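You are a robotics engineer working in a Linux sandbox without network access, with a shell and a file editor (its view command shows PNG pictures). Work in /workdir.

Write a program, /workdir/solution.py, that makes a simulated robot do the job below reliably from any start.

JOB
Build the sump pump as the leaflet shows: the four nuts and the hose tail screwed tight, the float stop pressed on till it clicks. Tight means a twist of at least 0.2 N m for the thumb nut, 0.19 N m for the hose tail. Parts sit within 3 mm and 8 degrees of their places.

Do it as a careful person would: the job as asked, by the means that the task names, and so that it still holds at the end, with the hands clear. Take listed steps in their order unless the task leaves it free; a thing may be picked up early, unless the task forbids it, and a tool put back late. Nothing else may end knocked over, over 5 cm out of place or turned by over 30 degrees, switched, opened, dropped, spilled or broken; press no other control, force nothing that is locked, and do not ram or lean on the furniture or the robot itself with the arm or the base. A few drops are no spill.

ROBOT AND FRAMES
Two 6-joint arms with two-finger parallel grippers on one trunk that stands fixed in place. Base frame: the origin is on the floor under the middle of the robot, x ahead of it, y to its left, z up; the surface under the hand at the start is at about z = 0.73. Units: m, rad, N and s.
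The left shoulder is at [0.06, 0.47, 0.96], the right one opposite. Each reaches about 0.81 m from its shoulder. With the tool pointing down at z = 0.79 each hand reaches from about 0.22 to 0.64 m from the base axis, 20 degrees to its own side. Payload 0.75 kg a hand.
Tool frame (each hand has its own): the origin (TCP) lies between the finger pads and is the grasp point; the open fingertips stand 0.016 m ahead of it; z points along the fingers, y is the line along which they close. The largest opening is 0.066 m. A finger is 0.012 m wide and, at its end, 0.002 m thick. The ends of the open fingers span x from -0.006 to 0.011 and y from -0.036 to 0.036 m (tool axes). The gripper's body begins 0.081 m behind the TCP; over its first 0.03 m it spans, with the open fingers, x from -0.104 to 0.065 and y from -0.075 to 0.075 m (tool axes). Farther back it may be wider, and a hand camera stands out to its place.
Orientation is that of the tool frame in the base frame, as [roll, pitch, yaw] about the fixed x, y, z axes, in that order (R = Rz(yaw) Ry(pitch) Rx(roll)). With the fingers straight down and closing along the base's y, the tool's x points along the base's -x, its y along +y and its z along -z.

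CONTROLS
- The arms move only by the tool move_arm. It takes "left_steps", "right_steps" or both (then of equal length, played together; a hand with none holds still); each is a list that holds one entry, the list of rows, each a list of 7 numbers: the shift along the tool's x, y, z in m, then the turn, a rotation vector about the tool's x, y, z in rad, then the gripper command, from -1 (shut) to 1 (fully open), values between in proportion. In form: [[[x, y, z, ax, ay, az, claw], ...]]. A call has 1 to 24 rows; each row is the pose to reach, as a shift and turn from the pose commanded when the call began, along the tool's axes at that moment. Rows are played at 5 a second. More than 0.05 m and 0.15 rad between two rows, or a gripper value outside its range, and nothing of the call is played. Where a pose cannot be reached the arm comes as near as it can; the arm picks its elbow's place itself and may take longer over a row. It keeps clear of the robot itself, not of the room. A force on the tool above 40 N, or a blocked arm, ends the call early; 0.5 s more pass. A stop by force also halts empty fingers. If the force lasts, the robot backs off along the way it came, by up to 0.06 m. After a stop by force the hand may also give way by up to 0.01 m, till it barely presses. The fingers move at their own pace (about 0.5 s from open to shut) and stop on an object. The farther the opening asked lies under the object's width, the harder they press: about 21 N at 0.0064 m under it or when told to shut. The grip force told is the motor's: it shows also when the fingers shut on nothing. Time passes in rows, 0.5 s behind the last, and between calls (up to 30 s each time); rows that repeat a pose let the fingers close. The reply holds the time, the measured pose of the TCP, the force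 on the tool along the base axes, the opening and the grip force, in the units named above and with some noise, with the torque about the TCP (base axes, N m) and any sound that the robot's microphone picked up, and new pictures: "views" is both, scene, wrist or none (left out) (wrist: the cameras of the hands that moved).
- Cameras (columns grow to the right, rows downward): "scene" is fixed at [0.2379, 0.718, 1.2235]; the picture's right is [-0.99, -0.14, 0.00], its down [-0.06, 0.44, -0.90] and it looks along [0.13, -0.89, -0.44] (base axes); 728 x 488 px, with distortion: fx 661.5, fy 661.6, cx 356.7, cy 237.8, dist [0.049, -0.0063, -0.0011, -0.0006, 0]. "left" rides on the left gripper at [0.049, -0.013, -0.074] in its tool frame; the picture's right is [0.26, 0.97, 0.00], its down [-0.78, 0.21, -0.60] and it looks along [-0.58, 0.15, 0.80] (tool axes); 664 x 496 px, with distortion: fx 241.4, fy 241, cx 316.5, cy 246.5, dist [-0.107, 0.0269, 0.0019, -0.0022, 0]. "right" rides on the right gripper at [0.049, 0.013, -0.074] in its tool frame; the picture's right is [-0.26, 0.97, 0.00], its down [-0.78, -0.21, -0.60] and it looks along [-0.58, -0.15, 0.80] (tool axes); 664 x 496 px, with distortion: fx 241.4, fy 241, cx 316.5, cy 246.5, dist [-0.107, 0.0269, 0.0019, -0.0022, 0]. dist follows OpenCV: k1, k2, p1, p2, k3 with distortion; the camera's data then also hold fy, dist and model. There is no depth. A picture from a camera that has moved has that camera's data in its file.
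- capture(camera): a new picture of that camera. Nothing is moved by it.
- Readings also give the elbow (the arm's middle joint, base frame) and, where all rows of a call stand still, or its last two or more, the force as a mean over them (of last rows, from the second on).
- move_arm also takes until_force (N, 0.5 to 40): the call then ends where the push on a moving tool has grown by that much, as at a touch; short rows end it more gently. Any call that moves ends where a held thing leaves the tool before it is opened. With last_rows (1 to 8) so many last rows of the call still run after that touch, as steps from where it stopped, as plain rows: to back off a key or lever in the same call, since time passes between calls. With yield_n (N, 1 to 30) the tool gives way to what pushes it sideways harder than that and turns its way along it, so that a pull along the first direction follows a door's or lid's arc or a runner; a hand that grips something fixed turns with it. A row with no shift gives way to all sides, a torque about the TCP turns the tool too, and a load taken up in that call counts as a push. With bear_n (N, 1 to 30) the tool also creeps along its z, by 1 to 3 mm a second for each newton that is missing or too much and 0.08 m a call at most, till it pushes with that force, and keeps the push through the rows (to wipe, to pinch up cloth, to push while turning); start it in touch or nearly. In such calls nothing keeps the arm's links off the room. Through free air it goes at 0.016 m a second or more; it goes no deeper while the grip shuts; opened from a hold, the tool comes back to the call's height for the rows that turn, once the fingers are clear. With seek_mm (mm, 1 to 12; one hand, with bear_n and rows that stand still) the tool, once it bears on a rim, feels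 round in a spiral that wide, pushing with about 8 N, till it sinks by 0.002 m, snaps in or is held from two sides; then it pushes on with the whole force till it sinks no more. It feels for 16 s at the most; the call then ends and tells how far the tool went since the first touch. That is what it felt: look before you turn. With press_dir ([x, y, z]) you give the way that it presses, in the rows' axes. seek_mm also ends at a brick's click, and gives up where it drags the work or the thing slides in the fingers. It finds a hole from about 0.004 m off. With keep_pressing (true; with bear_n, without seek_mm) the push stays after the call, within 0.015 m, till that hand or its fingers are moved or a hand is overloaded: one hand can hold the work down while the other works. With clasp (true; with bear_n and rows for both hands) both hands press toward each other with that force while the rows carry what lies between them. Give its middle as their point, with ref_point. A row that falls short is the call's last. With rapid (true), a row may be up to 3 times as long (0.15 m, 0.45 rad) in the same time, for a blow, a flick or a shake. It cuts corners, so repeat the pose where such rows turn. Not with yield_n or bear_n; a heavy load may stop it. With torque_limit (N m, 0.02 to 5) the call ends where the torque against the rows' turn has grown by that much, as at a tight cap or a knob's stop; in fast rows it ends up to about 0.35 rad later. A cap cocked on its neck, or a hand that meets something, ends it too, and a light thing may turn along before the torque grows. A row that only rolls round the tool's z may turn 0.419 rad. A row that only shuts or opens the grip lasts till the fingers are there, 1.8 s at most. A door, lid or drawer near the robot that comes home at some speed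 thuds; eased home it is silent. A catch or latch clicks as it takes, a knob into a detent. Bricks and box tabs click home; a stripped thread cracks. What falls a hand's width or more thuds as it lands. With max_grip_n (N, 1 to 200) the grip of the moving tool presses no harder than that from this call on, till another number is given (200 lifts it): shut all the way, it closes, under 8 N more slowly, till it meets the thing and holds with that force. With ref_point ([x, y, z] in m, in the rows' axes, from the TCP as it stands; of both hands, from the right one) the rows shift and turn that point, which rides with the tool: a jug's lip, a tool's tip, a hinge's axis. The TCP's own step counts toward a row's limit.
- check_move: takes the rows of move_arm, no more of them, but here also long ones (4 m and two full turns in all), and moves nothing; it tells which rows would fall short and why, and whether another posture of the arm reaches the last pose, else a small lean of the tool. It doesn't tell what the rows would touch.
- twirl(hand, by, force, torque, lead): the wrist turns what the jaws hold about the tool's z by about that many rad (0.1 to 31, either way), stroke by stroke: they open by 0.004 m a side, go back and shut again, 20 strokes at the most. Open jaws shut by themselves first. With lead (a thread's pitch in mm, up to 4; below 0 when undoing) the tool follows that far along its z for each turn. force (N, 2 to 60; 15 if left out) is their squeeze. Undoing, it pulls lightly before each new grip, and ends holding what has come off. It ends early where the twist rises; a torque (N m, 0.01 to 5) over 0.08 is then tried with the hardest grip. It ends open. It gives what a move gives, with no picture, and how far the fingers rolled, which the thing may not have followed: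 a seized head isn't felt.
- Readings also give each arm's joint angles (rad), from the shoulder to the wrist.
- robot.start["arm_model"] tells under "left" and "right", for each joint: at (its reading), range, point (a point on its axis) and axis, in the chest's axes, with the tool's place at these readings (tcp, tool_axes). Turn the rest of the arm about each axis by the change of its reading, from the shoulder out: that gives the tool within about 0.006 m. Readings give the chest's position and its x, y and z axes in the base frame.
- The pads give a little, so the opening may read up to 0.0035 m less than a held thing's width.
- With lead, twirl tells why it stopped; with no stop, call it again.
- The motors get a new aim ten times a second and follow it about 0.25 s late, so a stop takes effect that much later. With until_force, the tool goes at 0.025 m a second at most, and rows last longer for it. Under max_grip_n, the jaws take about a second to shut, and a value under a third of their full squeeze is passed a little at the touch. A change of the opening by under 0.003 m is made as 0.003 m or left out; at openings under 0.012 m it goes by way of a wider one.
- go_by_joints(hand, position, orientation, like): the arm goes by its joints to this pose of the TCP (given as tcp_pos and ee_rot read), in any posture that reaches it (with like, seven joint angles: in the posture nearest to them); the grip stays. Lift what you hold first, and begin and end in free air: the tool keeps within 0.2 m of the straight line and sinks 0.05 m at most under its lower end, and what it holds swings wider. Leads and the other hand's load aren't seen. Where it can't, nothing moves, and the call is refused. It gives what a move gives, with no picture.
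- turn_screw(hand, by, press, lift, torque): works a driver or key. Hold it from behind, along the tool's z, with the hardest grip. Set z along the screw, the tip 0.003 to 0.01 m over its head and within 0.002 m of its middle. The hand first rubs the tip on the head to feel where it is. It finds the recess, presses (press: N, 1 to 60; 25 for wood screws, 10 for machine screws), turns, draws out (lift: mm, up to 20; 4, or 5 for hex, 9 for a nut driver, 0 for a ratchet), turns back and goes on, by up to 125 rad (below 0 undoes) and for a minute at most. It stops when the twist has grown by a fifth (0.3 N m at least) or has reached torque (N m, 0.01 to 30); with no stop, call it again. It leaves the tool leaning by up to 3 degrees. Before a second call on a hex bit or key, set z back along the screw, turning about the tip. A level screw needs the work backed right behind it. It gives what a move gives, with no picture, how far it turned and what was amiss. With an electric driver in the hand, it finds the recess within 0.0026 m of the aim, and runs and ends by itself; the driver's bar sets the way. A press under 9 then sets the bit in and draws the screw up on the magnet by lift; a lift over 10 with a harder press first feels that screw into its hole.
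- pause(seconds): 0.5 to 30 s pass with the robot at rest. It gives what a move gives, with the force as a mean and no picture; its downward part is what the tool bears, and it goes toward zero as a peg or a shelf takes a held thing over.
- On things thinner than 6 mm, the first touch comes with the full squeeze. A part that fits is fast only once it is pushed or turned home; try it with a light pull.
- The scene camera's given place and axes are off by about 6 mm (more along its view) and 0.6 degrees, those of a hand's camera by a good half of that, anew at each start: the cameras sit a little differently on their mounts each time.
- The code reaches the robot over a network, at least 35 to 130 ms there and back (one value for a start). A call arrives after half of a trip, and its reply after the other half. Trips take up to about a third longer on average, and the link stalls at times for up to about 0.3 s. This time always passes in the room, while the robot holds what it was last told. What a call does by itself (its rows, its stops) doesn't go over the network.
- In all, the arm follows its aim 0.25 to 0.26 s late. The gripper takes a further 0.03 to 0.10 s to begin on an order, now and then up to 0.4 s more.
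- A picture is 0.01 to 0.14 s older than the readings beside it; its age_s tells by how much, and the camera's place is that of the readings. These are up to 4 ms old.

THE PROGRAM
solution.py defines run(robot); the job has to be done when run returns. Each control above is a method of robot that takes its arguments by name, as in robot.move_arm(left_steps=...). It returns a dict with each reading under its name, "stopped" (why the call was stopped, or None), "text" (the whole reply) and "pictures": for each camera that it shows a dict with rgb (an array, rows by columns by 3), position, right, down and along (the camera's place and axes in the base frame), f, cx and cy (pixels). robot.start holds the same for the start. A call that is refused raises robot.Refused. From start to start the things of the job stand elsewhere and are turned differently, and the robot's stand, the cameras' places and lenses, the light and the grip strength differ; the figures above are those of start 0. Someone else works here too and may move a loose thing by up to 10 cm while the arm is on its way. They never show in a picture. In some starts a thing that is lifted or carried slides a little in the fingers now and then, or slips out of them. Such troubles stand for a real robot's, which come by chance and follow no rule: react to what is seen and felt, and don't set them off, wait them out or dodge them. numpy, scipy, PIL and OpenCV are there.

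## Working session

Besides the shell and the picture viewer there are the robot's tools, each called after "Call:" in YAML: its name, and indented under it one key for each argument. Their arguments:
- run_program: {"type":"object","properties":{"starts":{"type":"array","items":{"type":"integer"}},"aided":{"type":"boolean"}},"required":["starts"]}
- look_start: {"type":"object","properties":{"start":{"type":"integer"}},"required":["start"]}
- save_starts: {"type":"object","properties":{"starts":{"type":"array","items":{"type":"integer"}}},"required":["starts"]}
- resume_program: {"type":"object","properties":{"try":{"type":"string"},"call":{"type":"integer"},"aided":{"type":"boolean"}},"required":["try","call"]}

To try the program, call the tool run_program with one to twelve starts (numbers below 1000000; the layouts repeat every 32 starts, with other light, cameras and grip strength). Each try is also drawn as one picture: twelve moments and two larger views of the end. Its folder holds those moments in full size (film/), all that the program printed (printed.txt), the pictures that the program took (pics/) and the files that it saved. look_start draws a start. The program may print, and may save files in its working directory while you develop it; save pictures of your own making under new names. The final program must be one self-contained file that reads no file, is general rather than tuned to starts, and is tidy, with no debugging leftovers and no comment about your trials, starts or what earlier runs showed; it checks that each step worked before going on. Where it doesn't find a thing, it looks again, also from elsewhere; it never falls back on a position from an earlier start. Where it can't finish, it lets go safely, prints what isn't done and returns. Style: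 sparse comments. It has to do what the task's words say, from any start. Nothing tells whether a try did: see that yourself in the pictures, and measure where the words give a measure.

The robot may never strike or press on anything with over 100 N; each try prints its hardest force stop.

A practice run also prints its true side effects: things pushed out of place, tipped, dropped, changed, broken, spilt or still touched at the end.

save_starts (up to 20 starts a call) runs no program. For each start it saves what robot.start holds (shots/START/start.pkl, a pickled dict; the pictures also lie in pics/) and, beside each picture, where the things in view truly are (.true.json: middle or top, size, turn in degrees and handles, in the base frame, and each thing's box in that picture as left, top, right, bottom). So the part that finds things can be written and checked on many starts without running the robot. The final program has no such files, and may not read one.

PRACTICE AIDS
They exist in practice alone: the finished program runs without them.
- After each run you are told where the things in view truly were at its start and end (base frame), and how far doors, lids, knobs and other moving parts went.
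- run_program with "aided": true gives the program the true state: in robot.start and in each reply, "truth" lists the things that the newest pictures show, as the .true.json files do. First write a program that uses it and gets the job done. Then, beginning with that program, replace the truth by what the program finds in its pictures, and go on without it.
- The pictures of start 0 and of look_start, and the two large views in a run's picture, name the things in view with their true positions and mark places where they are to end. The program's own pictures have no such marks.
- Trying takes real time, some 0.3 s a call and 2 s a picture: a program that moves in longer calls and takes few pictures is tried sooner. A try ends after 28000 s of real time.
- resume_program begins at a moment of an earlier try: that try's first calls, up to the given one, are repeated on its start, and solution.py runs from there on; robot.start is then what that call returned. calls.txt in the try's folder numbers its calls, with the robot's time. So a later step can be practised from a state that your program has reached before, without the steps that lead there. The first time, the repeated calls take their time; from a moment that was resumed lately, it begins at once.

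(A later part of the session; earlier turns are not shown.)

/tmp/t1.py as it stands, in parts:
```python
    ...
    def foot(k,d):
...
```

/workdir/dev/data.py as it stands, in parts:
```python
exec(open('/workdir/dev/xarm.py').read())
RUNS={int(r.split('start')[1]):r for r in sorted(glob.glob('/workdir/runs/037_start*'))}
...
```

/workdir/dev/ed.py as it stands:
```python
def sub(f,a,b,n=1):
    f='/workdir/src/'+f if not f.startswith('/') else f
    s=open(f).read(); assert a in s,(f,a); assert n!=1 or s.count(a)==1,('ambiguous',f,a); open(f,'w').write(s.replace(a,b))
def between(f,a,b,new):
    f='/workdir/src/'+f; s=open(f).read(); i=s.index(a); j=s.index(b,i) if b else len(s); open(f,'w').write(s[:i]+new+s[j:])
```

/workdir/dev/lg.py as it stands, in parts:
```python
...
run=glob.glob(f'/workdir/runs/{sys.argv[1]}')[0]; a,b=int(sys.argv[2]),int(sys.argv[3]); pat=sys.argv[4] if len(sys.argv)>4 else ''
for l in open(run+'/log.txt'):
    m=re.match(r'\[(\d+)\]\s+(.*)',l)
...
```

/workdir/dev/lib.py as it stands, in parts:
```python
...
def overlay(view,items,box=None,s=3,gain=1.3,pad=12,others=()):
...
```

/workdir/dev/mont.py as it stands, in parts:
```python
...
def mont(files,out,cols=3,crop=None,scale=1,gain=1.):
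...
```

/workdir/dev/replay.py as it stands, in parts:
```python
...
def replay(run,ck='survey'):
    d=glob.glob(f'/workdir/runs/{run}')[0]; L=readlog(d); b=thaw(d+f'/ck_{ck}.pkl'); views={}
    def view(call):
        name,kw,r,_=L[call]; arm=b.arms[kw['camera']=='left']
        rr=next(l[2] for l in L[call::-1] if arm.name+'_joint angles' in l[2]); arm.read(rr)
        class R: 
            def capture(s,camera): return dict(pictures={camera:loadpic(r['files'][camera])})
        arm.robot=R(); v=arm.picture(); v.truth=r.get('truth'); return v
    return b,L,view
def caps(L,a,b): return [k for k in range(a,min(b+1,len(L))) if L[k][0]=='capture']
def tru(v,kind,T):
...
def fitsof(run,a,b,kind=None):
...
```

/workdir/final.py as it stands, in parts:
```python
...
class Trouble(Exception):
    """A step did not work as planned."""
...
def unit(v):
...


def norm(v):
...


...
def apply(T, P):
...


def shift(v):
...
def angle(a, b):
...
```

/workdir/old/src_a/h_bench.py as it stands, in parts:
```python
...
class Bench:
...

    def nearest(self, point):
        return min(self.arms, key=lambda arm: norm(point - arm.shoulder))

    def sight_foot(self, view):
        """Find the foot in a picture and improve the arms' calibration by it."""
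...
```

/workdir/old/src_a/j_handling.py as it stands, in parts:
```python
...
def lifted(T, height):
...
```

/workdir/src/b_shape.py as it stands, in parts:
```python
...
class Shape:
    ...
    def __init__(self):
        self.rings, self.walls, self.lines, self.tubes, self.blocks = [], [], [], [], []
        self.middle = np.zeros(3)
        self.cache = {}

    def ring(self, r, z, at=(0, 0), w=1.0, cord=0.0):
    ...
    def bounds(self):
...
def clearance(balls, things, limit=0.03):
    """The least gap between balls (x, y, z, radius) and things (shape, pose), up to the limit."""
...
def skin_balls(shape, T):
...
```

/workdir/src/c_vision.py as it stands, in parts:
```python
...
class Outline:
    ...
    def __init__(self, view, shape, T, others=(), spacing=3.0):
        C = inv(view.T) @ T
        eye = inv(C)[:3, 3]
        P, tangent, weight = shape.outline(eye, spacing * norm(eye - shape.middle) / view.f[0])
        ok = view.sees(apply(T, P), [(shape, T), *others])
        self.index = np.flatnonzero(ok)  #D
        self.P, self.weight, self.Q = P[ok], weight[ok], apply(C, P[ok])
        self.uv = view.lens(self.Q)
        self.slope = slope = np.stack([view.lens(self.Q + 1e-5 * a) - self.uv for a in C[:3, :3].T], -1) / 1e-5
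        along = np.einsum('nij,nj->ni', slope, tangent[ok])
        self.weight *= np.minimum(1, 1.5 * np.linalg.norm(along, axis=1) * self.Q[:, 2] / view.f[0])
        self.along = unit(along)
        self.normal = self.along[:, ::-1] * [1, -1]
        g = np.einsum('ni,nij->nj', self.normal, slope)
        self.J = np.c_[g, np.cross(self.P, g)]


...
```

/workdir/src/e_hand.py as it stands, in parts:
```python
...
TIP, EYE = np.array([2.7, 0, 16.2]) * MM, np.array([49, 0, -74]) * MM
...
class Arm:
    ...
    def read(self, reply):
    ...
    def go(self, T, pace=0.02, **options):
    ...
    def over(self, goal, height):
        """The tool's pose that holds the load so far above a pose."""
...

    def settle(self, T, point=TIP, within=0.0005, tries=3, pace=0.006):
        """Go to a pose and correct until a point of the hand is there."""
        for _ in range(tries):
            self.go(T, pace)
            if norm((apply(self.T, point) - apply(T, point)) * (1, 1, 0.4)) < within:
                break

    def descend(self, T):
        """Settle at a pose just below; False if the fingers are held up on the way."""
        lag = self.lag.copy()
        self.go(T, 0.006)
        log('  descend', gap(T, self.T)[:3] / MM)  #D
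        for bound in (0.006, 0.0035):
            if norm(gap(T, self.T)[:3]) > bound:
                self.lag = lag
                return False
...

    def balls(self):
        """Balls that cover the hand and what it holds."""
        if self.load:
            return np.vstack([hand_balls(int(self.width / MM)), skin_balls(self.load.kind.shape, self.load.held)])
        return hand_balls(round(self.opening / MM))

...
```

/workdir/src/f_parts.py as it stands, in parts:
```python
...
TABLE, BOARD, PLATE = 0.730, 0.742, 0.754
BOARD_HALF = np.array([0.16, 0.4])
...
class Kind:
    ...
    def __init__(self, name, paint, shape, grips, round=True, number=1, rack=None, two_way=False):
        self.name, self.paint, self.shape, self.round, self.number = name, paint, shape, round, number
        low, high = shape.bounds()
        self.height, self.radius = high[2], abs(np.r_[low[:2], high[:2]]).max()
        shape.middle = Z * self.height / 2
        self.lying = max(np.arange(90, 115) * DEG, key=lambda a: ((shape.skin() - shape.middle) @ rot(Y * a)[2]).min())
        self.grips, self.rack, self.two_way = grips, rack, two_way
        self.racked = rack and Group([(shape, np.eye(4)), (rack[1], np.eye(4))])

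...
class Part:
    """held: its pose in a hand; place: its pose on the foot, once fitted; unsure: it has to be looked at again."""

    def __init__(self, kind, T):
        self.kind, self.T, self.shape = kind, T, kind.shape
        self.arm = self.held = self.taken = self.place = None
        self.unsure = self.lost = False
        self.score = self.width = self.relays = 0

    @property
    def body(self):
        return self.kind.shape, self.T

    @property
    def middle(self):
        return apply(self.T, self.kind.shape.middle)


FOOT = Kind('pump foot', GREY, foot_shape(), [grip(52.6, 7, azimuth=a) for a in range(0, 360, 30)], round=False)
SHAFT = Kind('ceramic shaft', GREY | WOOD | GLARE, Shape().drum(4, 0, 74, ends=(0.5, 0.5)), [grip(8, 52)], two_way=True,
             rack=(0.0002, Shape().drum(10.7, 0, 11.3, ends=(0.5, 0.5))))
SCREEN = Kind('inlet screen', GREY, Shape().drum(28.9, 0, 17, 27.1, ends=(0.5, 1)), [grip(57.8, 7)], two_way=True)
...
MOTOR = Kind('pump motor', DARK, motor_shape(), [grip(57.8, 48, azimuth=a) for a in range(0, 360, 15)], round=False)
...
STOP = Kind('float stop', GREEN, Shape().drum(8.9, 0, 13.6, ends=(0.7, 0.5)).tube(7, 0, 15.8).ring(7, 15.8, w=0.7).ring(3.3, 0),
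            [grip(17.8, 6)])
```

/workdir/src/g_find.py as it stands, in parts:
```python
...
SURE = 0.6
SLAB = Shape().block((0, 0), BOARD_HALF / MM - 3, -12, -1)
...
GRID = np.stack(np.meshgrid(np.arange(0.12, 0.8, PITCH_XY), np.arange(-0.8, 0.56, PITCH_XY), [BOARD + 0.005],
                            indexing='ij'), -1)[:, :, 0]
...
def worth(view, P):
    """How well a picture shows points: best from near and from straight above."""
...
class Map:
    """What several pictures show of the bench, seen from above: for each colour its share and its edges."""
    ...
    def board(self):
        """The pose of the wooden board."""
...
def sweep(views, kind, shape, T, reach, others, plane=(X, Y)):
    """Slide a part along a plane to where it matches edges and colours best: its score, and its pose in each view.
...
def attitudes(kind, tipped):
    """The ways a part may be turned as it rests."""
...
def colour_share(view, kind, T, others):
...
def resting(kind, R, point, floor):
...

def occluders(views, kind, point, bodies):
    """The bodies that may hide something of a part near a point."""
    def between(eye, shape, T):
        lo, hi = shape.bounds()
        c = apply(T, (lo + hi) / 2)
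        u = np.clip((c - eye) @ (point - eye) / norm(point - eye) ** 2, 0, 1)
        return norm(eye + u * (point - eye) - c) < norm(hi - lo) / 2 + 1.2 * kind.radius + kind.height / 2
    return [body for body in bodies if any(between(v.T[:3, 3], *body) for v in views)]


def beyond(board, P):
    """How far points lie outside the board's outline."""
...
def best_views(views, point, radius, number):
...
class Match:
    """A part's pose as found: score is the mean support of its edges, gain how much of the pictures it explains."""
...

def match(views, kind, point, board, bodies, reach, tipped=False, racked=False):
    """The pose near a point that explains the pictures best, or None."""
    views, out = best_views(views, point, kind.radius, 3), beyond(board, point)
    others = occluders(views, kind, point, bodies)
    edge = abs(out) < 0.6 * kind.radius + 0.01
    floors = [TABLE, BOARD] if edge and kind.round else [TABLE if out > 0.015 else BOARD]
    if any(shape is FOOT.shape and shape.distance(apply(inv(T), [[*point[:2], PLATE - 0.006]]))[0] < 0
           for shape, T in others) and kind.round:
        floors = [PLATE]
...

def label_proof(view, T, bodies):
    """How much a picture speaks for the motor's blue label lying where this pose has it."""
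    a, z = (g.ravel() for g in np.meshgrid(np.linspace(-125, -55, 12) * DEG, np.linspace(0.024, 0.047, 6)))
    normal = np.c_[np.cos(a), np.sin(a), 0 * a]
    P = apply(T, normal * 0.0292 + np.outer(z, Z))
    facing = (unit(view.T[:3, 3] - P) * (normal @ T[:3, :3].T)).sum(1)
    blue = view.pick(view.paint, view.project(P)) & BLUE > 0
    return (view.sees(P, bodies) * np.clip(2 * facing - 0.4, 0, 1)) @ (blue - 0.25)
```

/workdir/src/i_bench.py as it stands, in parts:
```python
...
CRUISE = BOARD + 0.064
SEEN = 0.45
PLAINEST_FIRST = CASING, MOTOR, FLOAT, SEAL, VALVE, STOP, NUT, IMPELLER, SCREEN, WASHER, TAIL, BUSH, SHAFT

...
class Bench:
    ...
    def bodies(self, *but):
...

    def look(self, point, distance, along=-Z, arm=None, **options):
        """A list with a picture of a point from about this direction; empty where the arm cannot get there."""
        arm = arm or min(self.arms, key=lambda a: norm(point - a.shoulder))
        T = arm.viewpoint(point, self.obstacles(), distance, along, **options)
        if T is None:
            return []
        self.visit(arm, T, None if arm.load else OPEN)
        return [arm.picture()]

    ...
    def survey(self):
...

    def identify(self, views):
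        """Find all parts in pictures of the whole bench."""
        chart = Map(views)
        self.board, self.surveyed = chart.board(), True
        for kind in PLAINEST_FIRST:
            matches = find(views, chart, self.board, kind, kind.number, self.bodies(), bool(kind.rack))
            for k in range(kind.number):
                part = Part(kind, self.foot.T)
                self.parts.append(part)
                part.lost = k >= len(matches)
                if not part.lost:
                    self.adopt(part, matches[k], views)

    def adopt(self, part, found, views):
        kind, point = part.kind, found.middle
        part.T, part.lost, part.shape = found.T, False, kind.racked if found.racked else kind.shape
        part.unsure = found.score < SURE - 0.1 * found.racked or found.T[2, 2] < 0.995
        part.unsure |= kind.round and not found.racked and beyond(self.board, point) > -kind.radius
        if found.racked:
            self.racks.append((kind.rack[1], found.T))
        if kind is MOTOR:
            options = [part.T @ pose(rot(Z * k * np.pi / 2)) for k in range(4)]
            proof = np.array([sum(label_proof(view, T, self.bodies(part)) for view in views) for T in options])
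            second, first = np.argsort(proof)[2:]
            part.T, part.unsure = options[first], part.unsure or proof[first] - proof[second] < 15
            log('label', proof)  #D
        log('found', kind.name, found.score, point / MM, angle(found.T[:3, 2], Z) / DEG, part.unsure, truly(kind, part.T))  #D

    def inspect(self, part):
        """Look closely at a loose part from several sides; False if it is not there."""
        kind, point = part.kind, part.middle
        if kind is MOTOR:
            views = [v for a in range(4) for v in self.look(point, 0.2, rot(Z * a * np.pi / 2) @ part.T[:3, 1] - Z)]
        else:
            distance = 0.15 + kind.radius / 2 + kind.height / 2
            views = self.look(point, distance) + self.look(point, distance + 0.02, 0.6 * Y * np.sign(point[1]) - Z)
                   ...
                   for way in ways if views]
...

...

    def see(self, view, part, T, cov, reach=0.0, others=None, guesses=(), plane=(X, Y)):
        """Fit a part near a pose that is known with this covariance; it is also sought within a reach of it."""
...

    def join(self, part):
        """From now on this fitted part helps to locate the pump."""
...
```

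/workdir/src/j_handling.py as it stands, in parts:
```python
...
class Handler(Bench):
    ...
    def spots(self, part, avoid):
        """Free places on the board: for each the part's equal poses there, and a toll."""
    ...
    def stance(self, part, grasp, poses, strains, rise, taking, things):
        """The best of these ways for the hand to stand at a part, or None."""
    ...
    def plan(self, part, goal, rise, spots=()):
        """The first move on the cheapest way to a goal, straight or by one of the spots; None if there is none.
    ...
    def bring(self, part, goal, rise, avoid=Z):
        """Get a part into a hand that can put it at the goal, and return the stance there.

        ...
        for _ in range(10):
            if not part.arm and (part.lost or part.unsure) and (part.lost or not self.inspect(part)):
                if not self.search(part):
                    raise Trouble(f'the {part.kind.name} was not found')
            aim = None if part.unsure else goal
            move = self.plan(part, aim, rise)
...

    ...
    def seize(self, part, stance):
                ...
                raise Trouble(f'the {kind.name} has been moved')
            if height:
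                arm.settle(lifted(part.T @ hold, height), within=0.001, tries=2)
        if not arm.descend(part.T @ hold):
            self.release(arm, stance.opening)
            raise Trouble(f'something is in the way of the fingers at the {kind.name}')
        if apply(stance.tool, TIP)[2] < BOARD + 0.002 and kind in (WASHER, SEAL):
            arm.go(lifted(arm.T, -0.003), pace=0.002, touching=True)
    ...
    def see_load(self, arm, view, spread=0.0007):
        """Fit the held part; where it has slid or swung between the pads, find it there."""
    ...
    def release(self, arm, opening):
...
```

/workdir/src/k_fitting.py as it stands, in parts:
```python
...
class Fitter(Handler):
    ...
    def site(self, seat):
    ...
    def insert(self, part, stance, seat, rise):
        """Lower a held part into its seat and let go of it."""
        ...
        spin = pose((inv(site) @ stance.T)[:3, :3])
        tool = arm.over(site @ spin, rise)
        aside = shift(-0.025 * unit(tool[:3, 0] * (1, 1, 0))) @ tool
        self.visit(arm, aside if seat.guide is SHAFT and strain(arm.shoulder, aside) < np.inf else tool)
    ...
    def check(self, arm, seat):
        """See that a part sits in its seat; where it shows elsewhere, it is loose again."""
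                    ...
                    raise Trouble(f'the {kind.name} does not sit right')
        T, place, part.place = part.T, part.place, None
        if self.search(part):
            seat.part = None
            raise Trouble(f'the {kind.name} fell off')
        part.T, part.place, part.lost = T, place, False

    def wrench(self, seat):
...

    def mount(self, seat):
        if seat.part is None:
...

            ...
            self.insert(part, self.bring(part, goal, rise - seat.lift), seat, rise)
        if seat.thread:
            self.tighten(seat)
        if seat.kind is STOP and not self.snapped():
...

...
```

View /tmp/m.png

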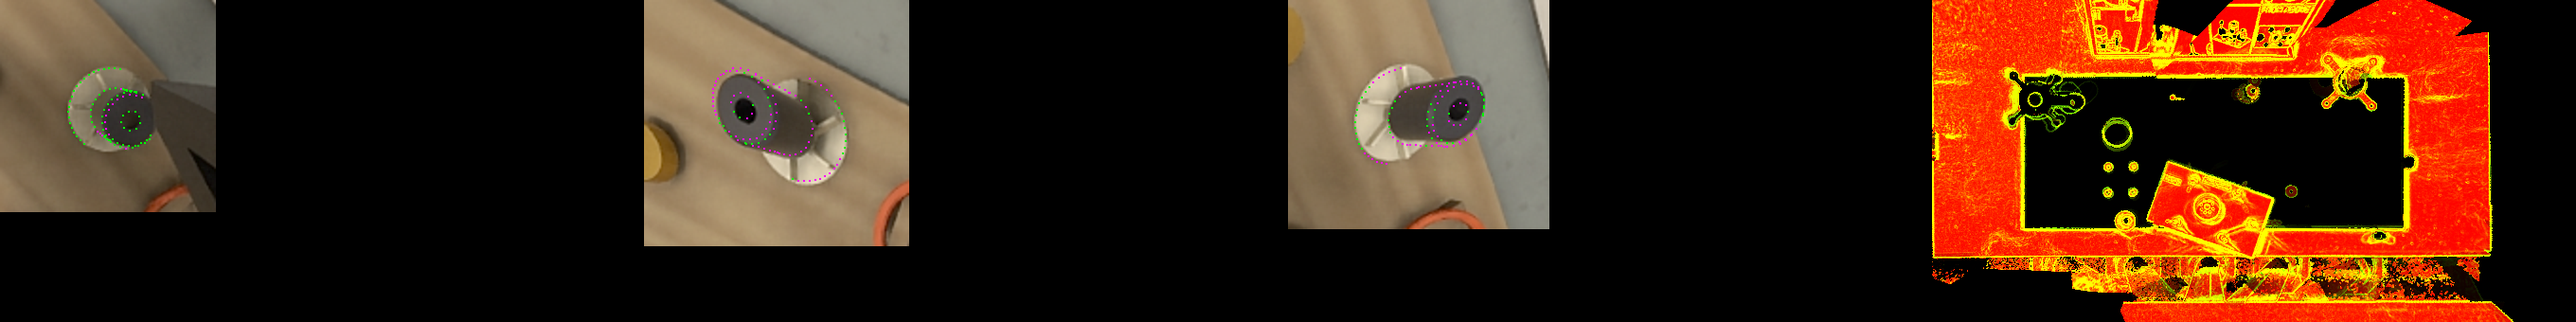

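```bash
cd /workdir; export OMP_NUM_THREADS=1 OPENBLAS_NUM_THREADS=1; cat > /tmp/e5.py <<'E'
import sys; sys.path.insert(0,'/workdir/dev')
from ed import *
between('e_hand.py','    def settle(self, T','    def balls(self):','''    def settle(self, T, point=TIP, within=0.0005, tries=3, pace=0.006):
        """Go to a pose and correct until a point of the hand is there; False if the hand is held up above it."""
        lag = self.lag.copy()
        for k in range(tries + 3):
            self.go(T, pace)
            error = apply(self.T, point) - apply(T, point)
            if k and error[2] > max(0.005, 0.85 * above):
                self.lag = lag
                return False
            if norm(error * (1, 1, 0.4)) < (within if k < tries - 1 else max(2 * within, 0.0015)):
                break
            above = error[2]
        return True

''')
sub('j_handling.py','''            if height:
                arm.settle(lifted(part.T @ hold, height), within=0.001, tries=2)
        if not arm.descend(part.T @ hold):
            self.release(arm, stance.opening)
            raise Trouble(f'something is in the way of the fingers at the {kind.name}')
''','''            if not arm.settle(lifted(part.T @ hold, height), TIP, *((0.001, 2) if height else (0.0006, 3))) and not height:
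                self.release(arm, stance.opening)
                raise Trouble(f'something is in the way of the fingers at the {kind.name}')
''')
sub('f_parts.py','''        shape.middle = Z * self.height / 2
''','''        shape.middle, shape.paint = Z * self.height / 2, paint
''')
sub('b_shape.py','''        self.middle = np.zeros(3)
        self.cache = {}
''','''        self.middle, self.paint, self.cache = np.zeros(3), 0, {}
''')
sub('g_find.py','''def occluders(views''','''def landing(kind, T, bodies):
    """The pose in which a part comes to rest when it is let down onto bodies, at the lowest this one."""
    balls, height = skin_balls(kind.shape, T), 0.15
    while height > 0 and (room := clearance(balls + (0, 0, height, 0), bodies, 0.05)) > 0.0007:
        height -= room
    return lifted(T, max(height, 0))


def on_foot(point, bodies):
    return any(shape is FOOT.shape and shape.distance(apply(inv(T), [[*point[:2], PLATE - 0.006]]))[0] < 0
               for shape, T in bodies)


def occluders(views''')
between('g_find.py','def match(views','def label_proof','''def rests(kind, point, board, bodies, tipped):
    """The poses in which a part may rest near a point: on the board, on the table, across the edge or on the pump."""
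    out, ways = beyond(board, point), attitudes(kind, tipped)
    if on_foot(point, bodies):
        poses = [resting(kind, R, point, PLATE) for R in ways]
        for d in 0.008 * np.array([0 * X] if len(ways) > 1 else [0 * X, X, Y, -X, -Y]):
            above = [shift(-d) @ landing(kind, shift(d) @ T, bodies) for T in poses[:len(ways)]]
            poses += [T for T in above if all(abs(T - S).max() > 0.003 for S in poses)]
        return poses
    if abs(out) > 0.6 * kind.radius + 0.01:
        return [resting(kind, R, point, TABLE if out > 0 else BOARD) for R in ways]
    outward = unit([beyond(board, point + 0.01 * a) - out for a in (X, Y, Z)])
    leaning = ways if kind.round else [rot(np.cross(Z, outward) * 9 * DEG) @ R for R in ways]
    return ([resting(kind, R, point, TABLE) for R in leaning]
            + [resting(kind, R, point, BOARD) for R in ways if not 0.1 < R[2, 2] < 0.999])


def match(views, kind, point, board, bodies, reach, tipped=False, racked=False, guesses=()):
    """The pose near a point that explains the pictures best, or None."""
    views, out = best_views(views, point, kind.radius, 3), beyond(board, point)
    others = occluders(views, kind, point, bodies)
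    alike = [apply(T, shape.middle) for shape, T in others if shape.paint & kind.paint & (RED | YELLOW)]
    starts = ([resting(kind, np.eye(3), point, BOARD + kind.rack[0])] if racked
              else rests(kind, point, board, others, tipped))
    shape, screens = kind.racked if racked else kind.shape, others + [(SLAB, board)] * int(out > 0)
    options = sorted((sweep(views, kind, shape, T, reach, screens) for T in [*starts, *guesses] if views),
                     key=lambda o: -o[0])
    shaky = tipped or (not kind.round and (abs(out) < kind.radius or on_foot(point, others)))
    best, lean = None, 0.1 if shaky else 0.015
    for _, poses in [o for o in options[:4] if o[0] > max(0.7 * options[0][0], 0)]:
        sigma = [0.002] * 3 + [lean, lean, 0.01 if kind.round else 0.1]
        spreads = (2.5, 1.5, 1) if kind.round else (6, 4, 2.5, 1.5, 1)
        fits = [fit(views[:1], shape, poses[0], sigma, spreads, None, screens)]
        T = fits[0].T
        fits += [fit([v], shape, P @ inv(poses[0]) @ T, [0.002] * 3 + [0.02] * 3, spreads[-4:], None, screens)
                 for v, P in zip(views[1:], poses[1:])]
        count = sum(f.count + 1 for f in fits)
        score = sum(f.count * f.score * min(1, 0.4 + colour_share(v, kind, f.T, screens))
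                    for f, v in zip(fits, views)) / count
        skin = apply(T, kind.shape.skin())
        afloat = skin[:, 2].min() > BOARD - 0.005 and beyond(board, skin.mean(0)) > 0.007
        sunk = ((beyond(board, skin) < -0.005) & (skin[:, 2] < BOARD - 0.007)).any()
        gain = count * (score - 0.3 - tipped * (0.02 if T[2, 2] > -0.5 else 0.06) - 0.1 * (afloat or sunk))
        new = Match(kind, T, score, gain, racked)
        if score > 0.3 and (best is None or gain > best.gain) and all(norm((new.middle - p)[:2]) > 0.012 for p in alike):
            best = new if clearance(skin_balls(kind.shape, T), others) > -0.006 else best
    return best


def find(views, chart, board, kind, number, bodies, racked, strayed=False):
    """Matches for parts of a kind that are not among the bodies, the best first; it stops at so many sure ones."""
    local = apply(inv(board), GRID)
    allowed = (beyond(board, GRID) < (0.15 if strayed else 0.065)) & (local[..., 0] > -BOARD_HALF[0] - 0.062)
    allowed &= (local[..., 0] < BOARD_HALF[0] + 0.008) | (abs(local[..., 1]) > 0.25)
    tiled = chart.seen & (beyond(board, GRID) < 0.02)
    for shape, T in bodies:
        lo, hi = shape.bounds()
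        near = np.linalg.norm(GRID - apply(T, (lo + hi) / 2), axis=-1) < norm(hi - lo) / 2 + 0.01
        for height in (0.014,) if strayed else (0, 0.008):
            allowed[near] &= shape.distance(apply(inv(T), GRID[near] + Z * height)) > 0.005
    found, reach = [], max(0.008 + 0.25 * kind.radius + 0.15 * kind.height, 0.02 * (kind in (SHAFT, SCREEN)))

    def apart(point, matches):
        return all(norm((point - m.middle)[:2]) > max(kind.radius, 0.014) for m in matches)

    def sure():
        return [m for m in found if m.score > SURE]

    def attempt(point, tipped=False):
        new = match(views, kind, point, board, bodies, reach, tipped, racked)
        options = sorted(found + [new] * bool(new), key=lambda m: -m.gain)
        found.clear()
        for m in options:
            if apart(m.middle, found):
                found.append(m)

    def tile(point):
        near = best_views(views, point, kind.radius, 2)
        others, shape = occluders(near, kind, point, bodies), kind.racked if racked else kind.shape
        starts = ([resting(kind, np.eye(3), point, BOARD + kind.rack[0])] if racked
                  else rests(kind, point, board, others, False))
        return max((sweep(near, kind, shape, T, 0.019, others) for T in starts if near), key=lambda s: s[0],
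                   default=(0, starts))

    points = []
    for spot in chart.spots(kind, allowed)[:3 * number + 5]:
        eye = max(views, key=lambda v: worth(v, spot[None])[0]).T[:3, 3]
        height = min(kind.height * 0.7, 0.05 if kind is SHAFT else 0.01)
        points.append(spot + (eye - spot) * height / (eye[2] - spot[2]))
        if len(sure()) < number and apart(points[-1], sure()):
            attempt(points[-1])
    points = [(point, rank < 2 * number + 2) for rank, point in enumerate(points)]
    if len(sure()) < number and kind.round:
        tiles = GRID[::16, ::16][(tiled & (allowed | strayed))[::16, ::16]]
        swept = [poses[0][:3, 3] for score, poses in sorted(map(tile, tiles), key=lambda t: -t[0]) if score > 0]
        for point in [p for p in swept if apart(p, sure())][:5]:
            if all(norm((point - p)[:2]) > 0.006 for p, _ in points):
                attempt(point)
                points.append((point, True))
    for point, likely in points if kind.round and not racked else []:
        edgy = beyond(board, point) > -0.6 * kind.radius - 0.005 and not apart(point, found[:number])
        if edgy or (likely and len(sure()) < number and apart(point, sure())):
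            attempt(point, tipped=True)
    return sorted(found, key=lambda m: -m.score)


''')
between('i_bench.py','    def identify(self, views):','    def adopt(','''    def identify(self, views):
        """Find all parts in pictures of the whole bench: first those that are plain to see, then the others."""
        chart = Map(views)
        self.board, self.surveyed = chart.board(), True
        self.parts = [self.foot] + [Part(kind, self.foot.T) for kind in PLAINEST_FIRST for _ in range(kind.number)]
        for part in self.parts[1:]:
            part.lost = True
        for least, kind in itertools.product((LIKELY, SEEN - 0.07), PLAINEST_FIRST):
            lost = [part for part in self.parts if part.kind is kind and part.lost]
            matches = lost and find(views, chart, self.board, kind, len(lost), self.bodies(), bool(kind.rack))
            for part, found in zip(lost, matches):
                if found.score > least:
                    self.adopt(part, found, views)

''')
sub('i_bench.py','SEEN = 0.45\n','SEEN, LIKELY = 0.45, 0.54\n')
between('i_bench.py','    def inspect(self, part):','    def see(self','''    def inspect(self, part, point, guesses=()):
        """Look closely from several sides for a loose part near a point: its match, or None, and the pictures."""
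        kind = part.kind
        if kind is MOTOR:
            views = [v for a in range(4) for v in self.look(point, 0.2, rot(Z * a * np.pi / 2) @ guesses[0][:3, 1] - Z)]
        else:
            distance = 0.15 + kind.radius / 2 + kind.height / 2
            views = self.look(point, distance) + self.look(point, distance + 0.02, 0.6 * Y * np.sign(point[1]) - Z)
        ways = [(False, False)] + [(True, False, guesses)] * kind.round + [(False, True)] * (part.shape is kind.racked)
        matches = [match(views, kind, point, self.board, self.bodies(part), 0.012 + 0.2 * kind.height, *way)
                   for way in (ways if kind.round else [(False, False, guesses)]) if views]
        found = max(filter(None, matches), key=lambda m: m.gain + 5 * m.racked, default=None)
        log('inspect', kind.name, found and found.score)  #D
        return found, views

    def candidates(self, part):
        """Close looks at a loose part's last place, then at likely places round it and all over the bench."""
        kind, point, views, tried = part.kind, part.middle, [], []
        if not part.lost:
            yield self.inspect(part, point, [part.T])
        elif on_foot(point, self.bodies()):
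            T = landing(kind, resting(kind, part.T[:3, :3], point, PLATE), self.bodies())
            yield self.inspect(part, apply(T, kind.shape.middle), [T])
        for stage in ([0 * X], 0.1 * np.array([X, Y, -X, -Y]), None):
            views += (self.survey() if stage is None else
                      [v for d in stage for v in self.look(point * (1, 1, 0) + Z * BOARD + d, 0.25)])
            chart = Map(views)
            matches = [m for racked in {False, part.shape is kind.racked}
                       for m in find(views, chart, self.board, kind, 1, self.bodies(part), racked, strayed=True)]
            for found in sorted(matches, key=lambda m: -m.score)[:2 + 2 * (stage is None)]:
                if found.score > (0.35 if stage is None else SEEN) and all(norm(found.middle - p) > 0.01 for p in tried):
                    tried.append(found.middle)
                    yield self.inspect(part, found.middle, [found.T])

    def search(self, part):
        """Find a loose part anew. A faint match is taken only where there is no better one, and only once."""
        best = (SEEN - 0.03, None, None)
        for found, views in self.candidates(part):
            if found and found.score > best[0]:
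                if found.score > LIKELY or all(norm(found.middle - p) > 0.015 for p in part.decoys):
                    best = found.score, found, views
                if found.score > LIKELY:
                    break
        if best[1]:
            self.adopt(part, *best[1:])
            part.decoys += [part.middle] * int(best[0] < LIKELY)
        part.lost, part.unsure = not best[1], False
        return not part.lost

''')
sub('f_parts.py','''        self.score = self.width = self.relays = 0
''','''        self.score = self.width = self.relays = 0
        self.decoys = []
''')
sub('j_handling.py','''            if not part.arm and (part.lost or part.unsure) and (part.lost or not self.inspect(part)):
                if not self.search(part):
                    raise Trouble(f'the {part.kind.name} was not found')
''','''            if not part.arm and (part.lost or part.unsure) and not self.search(part):
                raise Trouble(f'the {part.kind.name} was not found')
''')
E
python3 /tmp/e5.py; cat dev/data.py; ls /tmp/bench*.pkl | wc -l
```

```text
exec(open('/workdir/dev/xarm.py').read())
RUNS={int(r.split('start')[1]):r for r in sorted(glob.glob('/workdir/runs/037_start*'))}
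RUNS=dict(sorted(RUNS.items()))
def loadrun(s):
    run=RUNS[s]; d=pickle.load(open(run+'/data.pkl','rb'))
    V=[unpack(run,p) for p in d['views']]
    for v,p in zip(V,d['views']): v.name=p['n']
    return d,V
12
```

```bash
cd /workdir; export OMP_NUM_THREADS=1 OPENBLAS_NUM_THREADS=1; cat > /tmp/e6.py <<'E'
import sys; sys.path.insert(0,'/workdir/dev')
from ed import *
between('i_bench.py','    def search(self, part):','    def see(self','''    def search(self, part):
        """Find a loose part anew. A faint match, or one that was of no use before, waits for a better one."""
        best = (SEEN - 0.05, None, None)
        for found, views in self.candidates(part):
            merit = found.score - 0.04 * sum(norm(found.middle - p) < 0.015 for p in part.sightings) if found else 0
            best = max(best, (merit, found, views), key=lambda b: b[0])
            if merit > LIKELY:
                break
        if best[1]:
            self.adopt(part, *best[1:])
            part.sightings.append(part.middle)
        part.lost, part.unsure = not best[1], False
        return not part.lost

''')
sub('f_parts.py','self.decoys = []','self.sightings, self.goal = [], None')
sub('i_bench.py','''            T = landing(kind, resting(kind, part.T[:3, :3], point, PLATE), self.bodies())
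            yield self.inspect(part, apply(T, kind.shape.middle), [T])
''','''            fallen = landing(kind, resting(kind, part.T[:3, :3], point, PLATE), self.bodies())
            for T in (part.goal, fallen)[part.goal is None:]:
                yield self.inspect(part, apply(T, kind.shape.middle), [T, fallen])
''')
sub('k_fitting.py','''        tool = arm.over(site @ spin, rise)
''','''        part.goal = site @ spin
        tool = arm.over(part.goal, rise)
''')
sub('k_fitting.py','''        T, place, part.place = part.T, part.place, None
        if self.search(part):
            seat.part = None
            raise Trouble(f'the {kind.name} fell off')
        part.T, part.place, part.lost = T, place, False
''','''        T, place, part.place, seat.part = part.T, part.place, None, None
        if self.search(part) and not part.near(T):
            raise Trouble(f'the {kind.name} fell off')
        part.T, part.place, part.lost, seat.part = T, place, False, part
''')
sub('f_parts.py','''    @property
    def middle(self):
        return apply(self.T, self.kind.shape.middle)
''','''    @property
    def middle(self):
        return apply(self.T, self.kind.shape.middle)

    def near(self, T):
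        x = gap(T, self.T)
        return norm(x[:3]) < 0.006 and angle(T[:3, 2], self.T[:3, 2]) < 0.15 and (self.kind.round or abs(x[5]) < 0.1)
''')
between('k_fitting.py','    def mount(self, seat):','        if seat.thread:\n            self.tighten','''    def fill(self, seat):
        """Put the handiest loose part into a seat, unless a lost one turns out to have dropped into it."""
        loose = [p for p in self.parts if p.kind is seat.kind and p.place is None]
        for part in loose:
            if part.lost and self.search(part) and part.near(self.site(seat)):
                part.T, seat.part = self.site(seat), part
                part.place = inv(self.foot.T) @ part.T
                return self.check(self.nearest(part.middle), seat)
        loose = [part for part in loose if not part.lost]
        if not loose:
            raise Trouble(f'the {seat.kind.name} was not found')
        rise = max(seat.clear + 0.015, CRUISE - self.site(seat)[2, 3])
        goal = self.site(seat) @ shift(Z * seat.lift)

        def cost(part):
            move = self.plan(part, goal, rise - seat.lift)
            return -1 if part.arm else move.cost if move else 20 + norm(part.middle - goal[:3, 3])
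        part = min(loose, key=cost) if loose[1:] else loose[0]
        for other in [arm.load for arm in self.arms if arm.load not in (None, part)]:
            self.bring(other, None, 0)
        if part.arm and self.failures % 3 == 2:
            self.bring(part, None, 0)
        self.insert(part, self.bring(part, goal, rise - seat.lift), seat, rise)

    def mount(self, seat):
        if seat.part is None:
            self.fill(seat)
''')
sub('i_bench.py','''    def look(self, point, distance''','''    def nearest(self, point):
        return min(self.arms, key=lambda arm: norm(point - arm.shoulder))

    def look(self, point, distance''')
sub('i_bench.py','arm = arm or min(self.arms, key=lambda a: norm(point - a.shoulder))','arm = arm or self.nearest(point)')
E
python3 /tmp/e6.py; cat > dev/ident.py <<'E'
exec(open('/workdir/dev/replay.py').read())
import re
def truth_all(L):
    out={}
    for l in L[:62]:
        for t in l[2].get('truth') or []: out[t['name'],tuple(np.round(np.array(t['centre'])/.02))]=t
    return list(out.values())
for run in sys.argv[1:]:
    d=glob.glob(f'/workdir/runs/{run}')[0]; T=open(d+'/log.txt').read()
    n=int(re.search(r'checkpoint survey call (\d+)',T)[1]); c=int(re.findall(r'\[(\d+)\] calib',T)[-1])
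    b,L,view=replay(run,'survey'); V=[view(k) for k in caps(L,c+1,n)]; old=[(p.kind,p.middle) for p in b.parts]
    b.parts=[b.foot]; b.racks=[]; VERBOSE[0]=False; S={}
    ad=b.adopt
    def adopt(part,found,views): ad(part,found,views); S[part]=found.score
    b.adopt=adopt; t=time.time(); b.identify(V); TR=truth_all(L); out=[]
    for p in b.parts[1:]:
        c=[t_ for t_ in TR if t_['name'] in(p.kind.name,'stop'*(p.kind is STOP))]; lo,hi=p.kind.shape.bounds(); m=apply(p.T,(lo+hi)/2)
        tt=min(c,key=lambda t:norm(m-t['centre'])) if c else None
        e=norm(m-tt['centre'])*1e3 if c else 999; tilt=angle(p.T[:3,2],Z)/DEG
        moved_=min(norm(p.middle-q) for k,q in old if k is p.kind)*1e3
        if p.lost: out.append(f'{p.kind.name} LOST')
        elif S[p]<.6 or moved_>3 or (e<30 and abs(tilt-tt['tilt'])>4): out.append(f"{p.kind.name.split()[-1]} {S[p]:.2f} e{e:.0f} was{moved_:.0f} t{tilt:.0f}/{tt and tt['tilt']}")
    print(run,f'{time.time()-t:.0f}s','; '.join(out),flush=True)
E
(python3 dev/ident.py 041_start{34,36,37,40,43,44} > /tmp/a.txt 2>&1 &  python3 dev/ident.py 041_start{45,47,55,56,59,61} > /tmp/b.txt 2>&1; wait); cat /tmp/a.txt /tmp/b.txt
```

```text
041_start34 19s 
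041_start36 21s valve 0.70 e4 was0 t103/99; shaft 0.59 e5 was0 t1/0
041_start37 29s tail 0.58 e999 was0 t23/None; shaft 0.51 e3 was0 t0/0
041_start40 16s shaft 0.52 e4 was0 t0/0
041_start43 22s impeller 0.71 e2 was374 t0/0; tail 0.73 e999 was329 t1/None; bush 0.59 e2 was0 t0/0
041_start44 47s stop 0.56 e999 was0 t0/None; screen 0.54 e5 was0 t0/0; tail 0.53 e999 was0 t24/None; bush 0.59 e4 was0 t0/0; shaft 0.52 e5 was0 t1/0
041_start45 22s motor 0.59 e6 was0 t3/0; stop 0.56 e999 was0 t0/None; screen 0.55 e2 was0 t19/18; bush 0.59 e3 was0 t0/0
041_start47 21s motor 0.65 e3 was11 t9/9
041_start55 21s 
041_start56 16s bush 0.67 e7 was12 t87/90
041_start59 43s motor 0.62 e11 was476 t10/9; stop 0.52 e999 was0 t0/None; screen 0.64 e290 was287 t91/0; tail 0.40 e999 was0 t19/None
041_start61 18s valve 0.58 e13 was0 t39/99; shaft 0.52 e3 was0 t0/0
```

```bash
cd /workdir; export OMP_NUM_THREADS=1 OPENBLAS_NUM_THREADS=1; cat > /tmp/v5.py <<'E'
exec(open('/workdir/dev/replay.py').read())
import re
ims=[]
for run,kind in (('041_start59',SCREEN),('041_start56',BUSH),('041_start61',VALVE)):
    d=glob.glob(f'/workdir/runs/{run}')[0]; T=open(d+'/log.txt').read()
    n=int(re.search(r'checkpoint survey call (\d+)',T)[1]); c=int(re.findall(r'\[(\d+)\] calib',T)[-1])
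    b,L,view=replay(run,'survey'); V=[view(k) for k in caps(L,c+1,n)]; old=next(p for p in b.parts if p.kind is kind)
    b.parts=[b.foot]; b.racks=[]; VERBOSE[0]=False; b.identify(V); p=next(p for p in b.parts if p.kind is kind)
    print(p.middle*1e3,old.middle*1e3,[ (t['centre'],t['tilt']) for l in L[c:n+1] for t in l[2].get('truth') or [] if t['name']==kind.name][:1])
    vs=best_views(V,p.middle,kind.radius,3)
    ims+=([overlay(v,[(kind.shape,p.T)],s=260,pad=20) for v in vs]+[overlay(vs[0],[(kind.shape,old.T)],s=260,pad=20)]*3)[:4]
mont(ims,'/tmp/m.png',4)
E
python3 /tmp/v5.py
```

```text
[310.25 147.49 758.63] [593.42 100.47 749.78] [([0.597, 0.106, 0.75], 0)]
[ 346.92 -168.34  738.37] [ 349.56 -168.71  750.46] [([0.353, -0.166, 0.738], 90)]
[234.77 232.09 748.56] [234.77 232.11 748.56] [([0.236, 0.227, 0.737], 99)]
```

View /tmp/m.png

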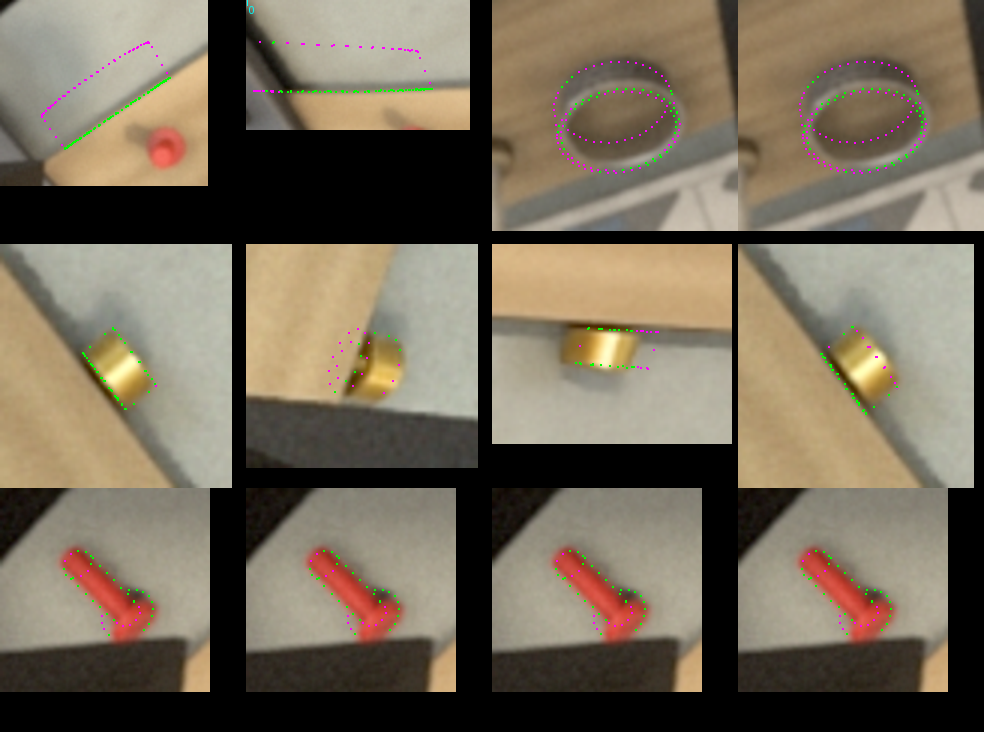

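```bash
cd /workdir; export OMP_NUM_THREADS=1 OPENBLAS_NUM_THREADS=1; cat > /tmp/e7.py <<'E'
import sys; sys.path.insert(0,'/workdir/dev')
from ed import *
sub('c_vision.py','''        along = np.einsum('nij,nj->ni', slope, tangent[ok])
        self.weight *= np.minimum(1, 1.5 * np.linalg.norm(along, axis=1) * self.Q[:, 2] / view.f[0])
        self.along = unit(along)
''','''        _, cell, crowd = np.unique(self.uv // min(spacing, 4) @ [1, 1000], return_inverse=True, return_counts=True)
        self.weight *= np.minimum(1, 1.7 / crowd[cell])
        self.along = unit(np.einsum('nij,nj->ni', slope, tangent[ok]))
''')
E
python3 /tmp/e7.py; (python3 dev/ident.py 041_start{34,36,37,40,43,44} > /tmp/a.txt 2>&1 &  python3 dev/ident.py 041_start{45,47,55,56,59,61} > /tmp/b.txt 2>&1; wait); cat /tmp/a.txt /tmp/b.txt
cat > /tmp/v6.py <<'E'
exec(open('/workdir/dev/replay.py').read())
for run,ck,kind,calls in (('041_start37','01screen',BUSH,(149,155,158,160,163)),('041_start56','04impeller',SEAL,(278,284,286,289,292,300,303,306)),('041_start61','00shaft',SCREEN,None),('041_start55','15valve',TAIL,None)):
    b,L,view=replay(run,ck); part=next(p for p in b.parts if p.kind is kind)
    R=fitsof(run,0,2000,kind.name); T=open(glob.glob(f'/workdir/runs/{run}')[0]+'/log.txt').read()
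    import re
    g=[int(c) for c,w in re.findall(r'\[(\d+)\] grip ([\d.]+)',T) if float(w)>1]
    if calls: g=next(c for c in g if c>calls[0])
    else:
        g=1184 if kind is TAIL else 96; calls=[0]+caps(L,g,g+10)
    last=[r for r in R if r['call']<g][-1]; arm=b.arms[last['n']=='left']; arm.read(L[g][2])
    part.T=last['P']; part.score=last['score']; part.shape=kind.shape; part.arm=arm; arm.load=part; part.held=part.taken=inv(arm.T)@part.T
    print(run)
    for c in calls[1:]:
        v=view(c); VERBOSE[0]=False
        try: b.see_load(arm,v,0.0012 if c==calls[1] else 0.0007); print(c,'%.2f'%part.score,tru(v,kind,part.T))
        except Trouble as e: print(c,e)
E
python3 /tmp/v6.py
```

```text
041_start34 20s 
041_start36 23s valve 0.70 e4 was0 t103/99; shaft 0.60 e5 was0 t1/0
041_start37 31s tail 0.58 e999 was0 t23/None; bush 0.59 e3 was0 t0/0; shaft 0.52 e3 was0 t0/0
041_start40 14s shaft 0.54 e4 was0 t0/0
041_start43 22s impeller 0.71 e2 was374 t0/0; tail 0.73 e999 was329 t1/None; bush 0.59 e1 was0 t0/0
041_start44 46s stop 0.56 e999 was0 t0/None; screen 0.53 e5 was0 t0/0; tail 0.53 e999 was0 t24/None; bush 0.58 e4 was0 t0/0; shaft 0.53 e5 was0 t1/0
041_start45 23s motor 0.59 e7 was1 t4/0; stop 0.55 e999 was0 t0/None; screen 0.54 e2 was0 t19/18; bush 0.58 e3 was0 t0/0
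041_start47 20s motor 0.65 e3 was11 t9/9
041_start55 21s nut 0.72 e5 was4 t90/90
041_start56 19s bush 0.60 e6 was12 t87/90
041_start59 44s motor 0.62 e11 was476 t10/9; stop 0.51 e999 was0 t0/None; screen 0.59 e333 was336 t84/0; tail 0.39 e999 was0 t19/None
041_start61 21s valve 0.57 e13 was0 t39/99; shaft 0.53 e3 was0 t0/0
041_start37
155 the thrust bush is not seen in the fingers
158 the thrust bush is not seen in the fingers
160 0.58 | err -0.5,-8.7,0.5 tilt 70.7/71
163 the thrust bush is not seen in the fingers
041_start56
284 0.83 | err -5.1,-0.2,0.2 tilt 6.1/7
286 0.80 | err -5.0,-1.9,0.2 tilt 7.0/7
289 0.80 | err -5.1,-1.6,0.2 tilt 6.7/7
292 0.79 | err -4.8,-1.4,0.9 tilt 6.0/7
300 0.75 | err -5.4,-1.0,0.4 tilt 7.1/8
303 0.78 | err -5.3,-1.7,0.0 tilt 7.4/8
306 0.77 | err -5.6,-1.7,0.4 tilt 5.5/5
041_start61
98 0.51 | err -1.7,-0.6,-1.7 tilt 0.8/1
100 0.52 | err -2.4,-1.0,-1.3 tilt 0.3/1
103 0.51 | err -2.2,-0.7,-0.5 tilt 1.0/0
106 0.58 | err -2.0,-0.9,-1.4 tilt 0.3/0
041_start55
1186 0.75 
1188 0.75 
1191 0.76 
```

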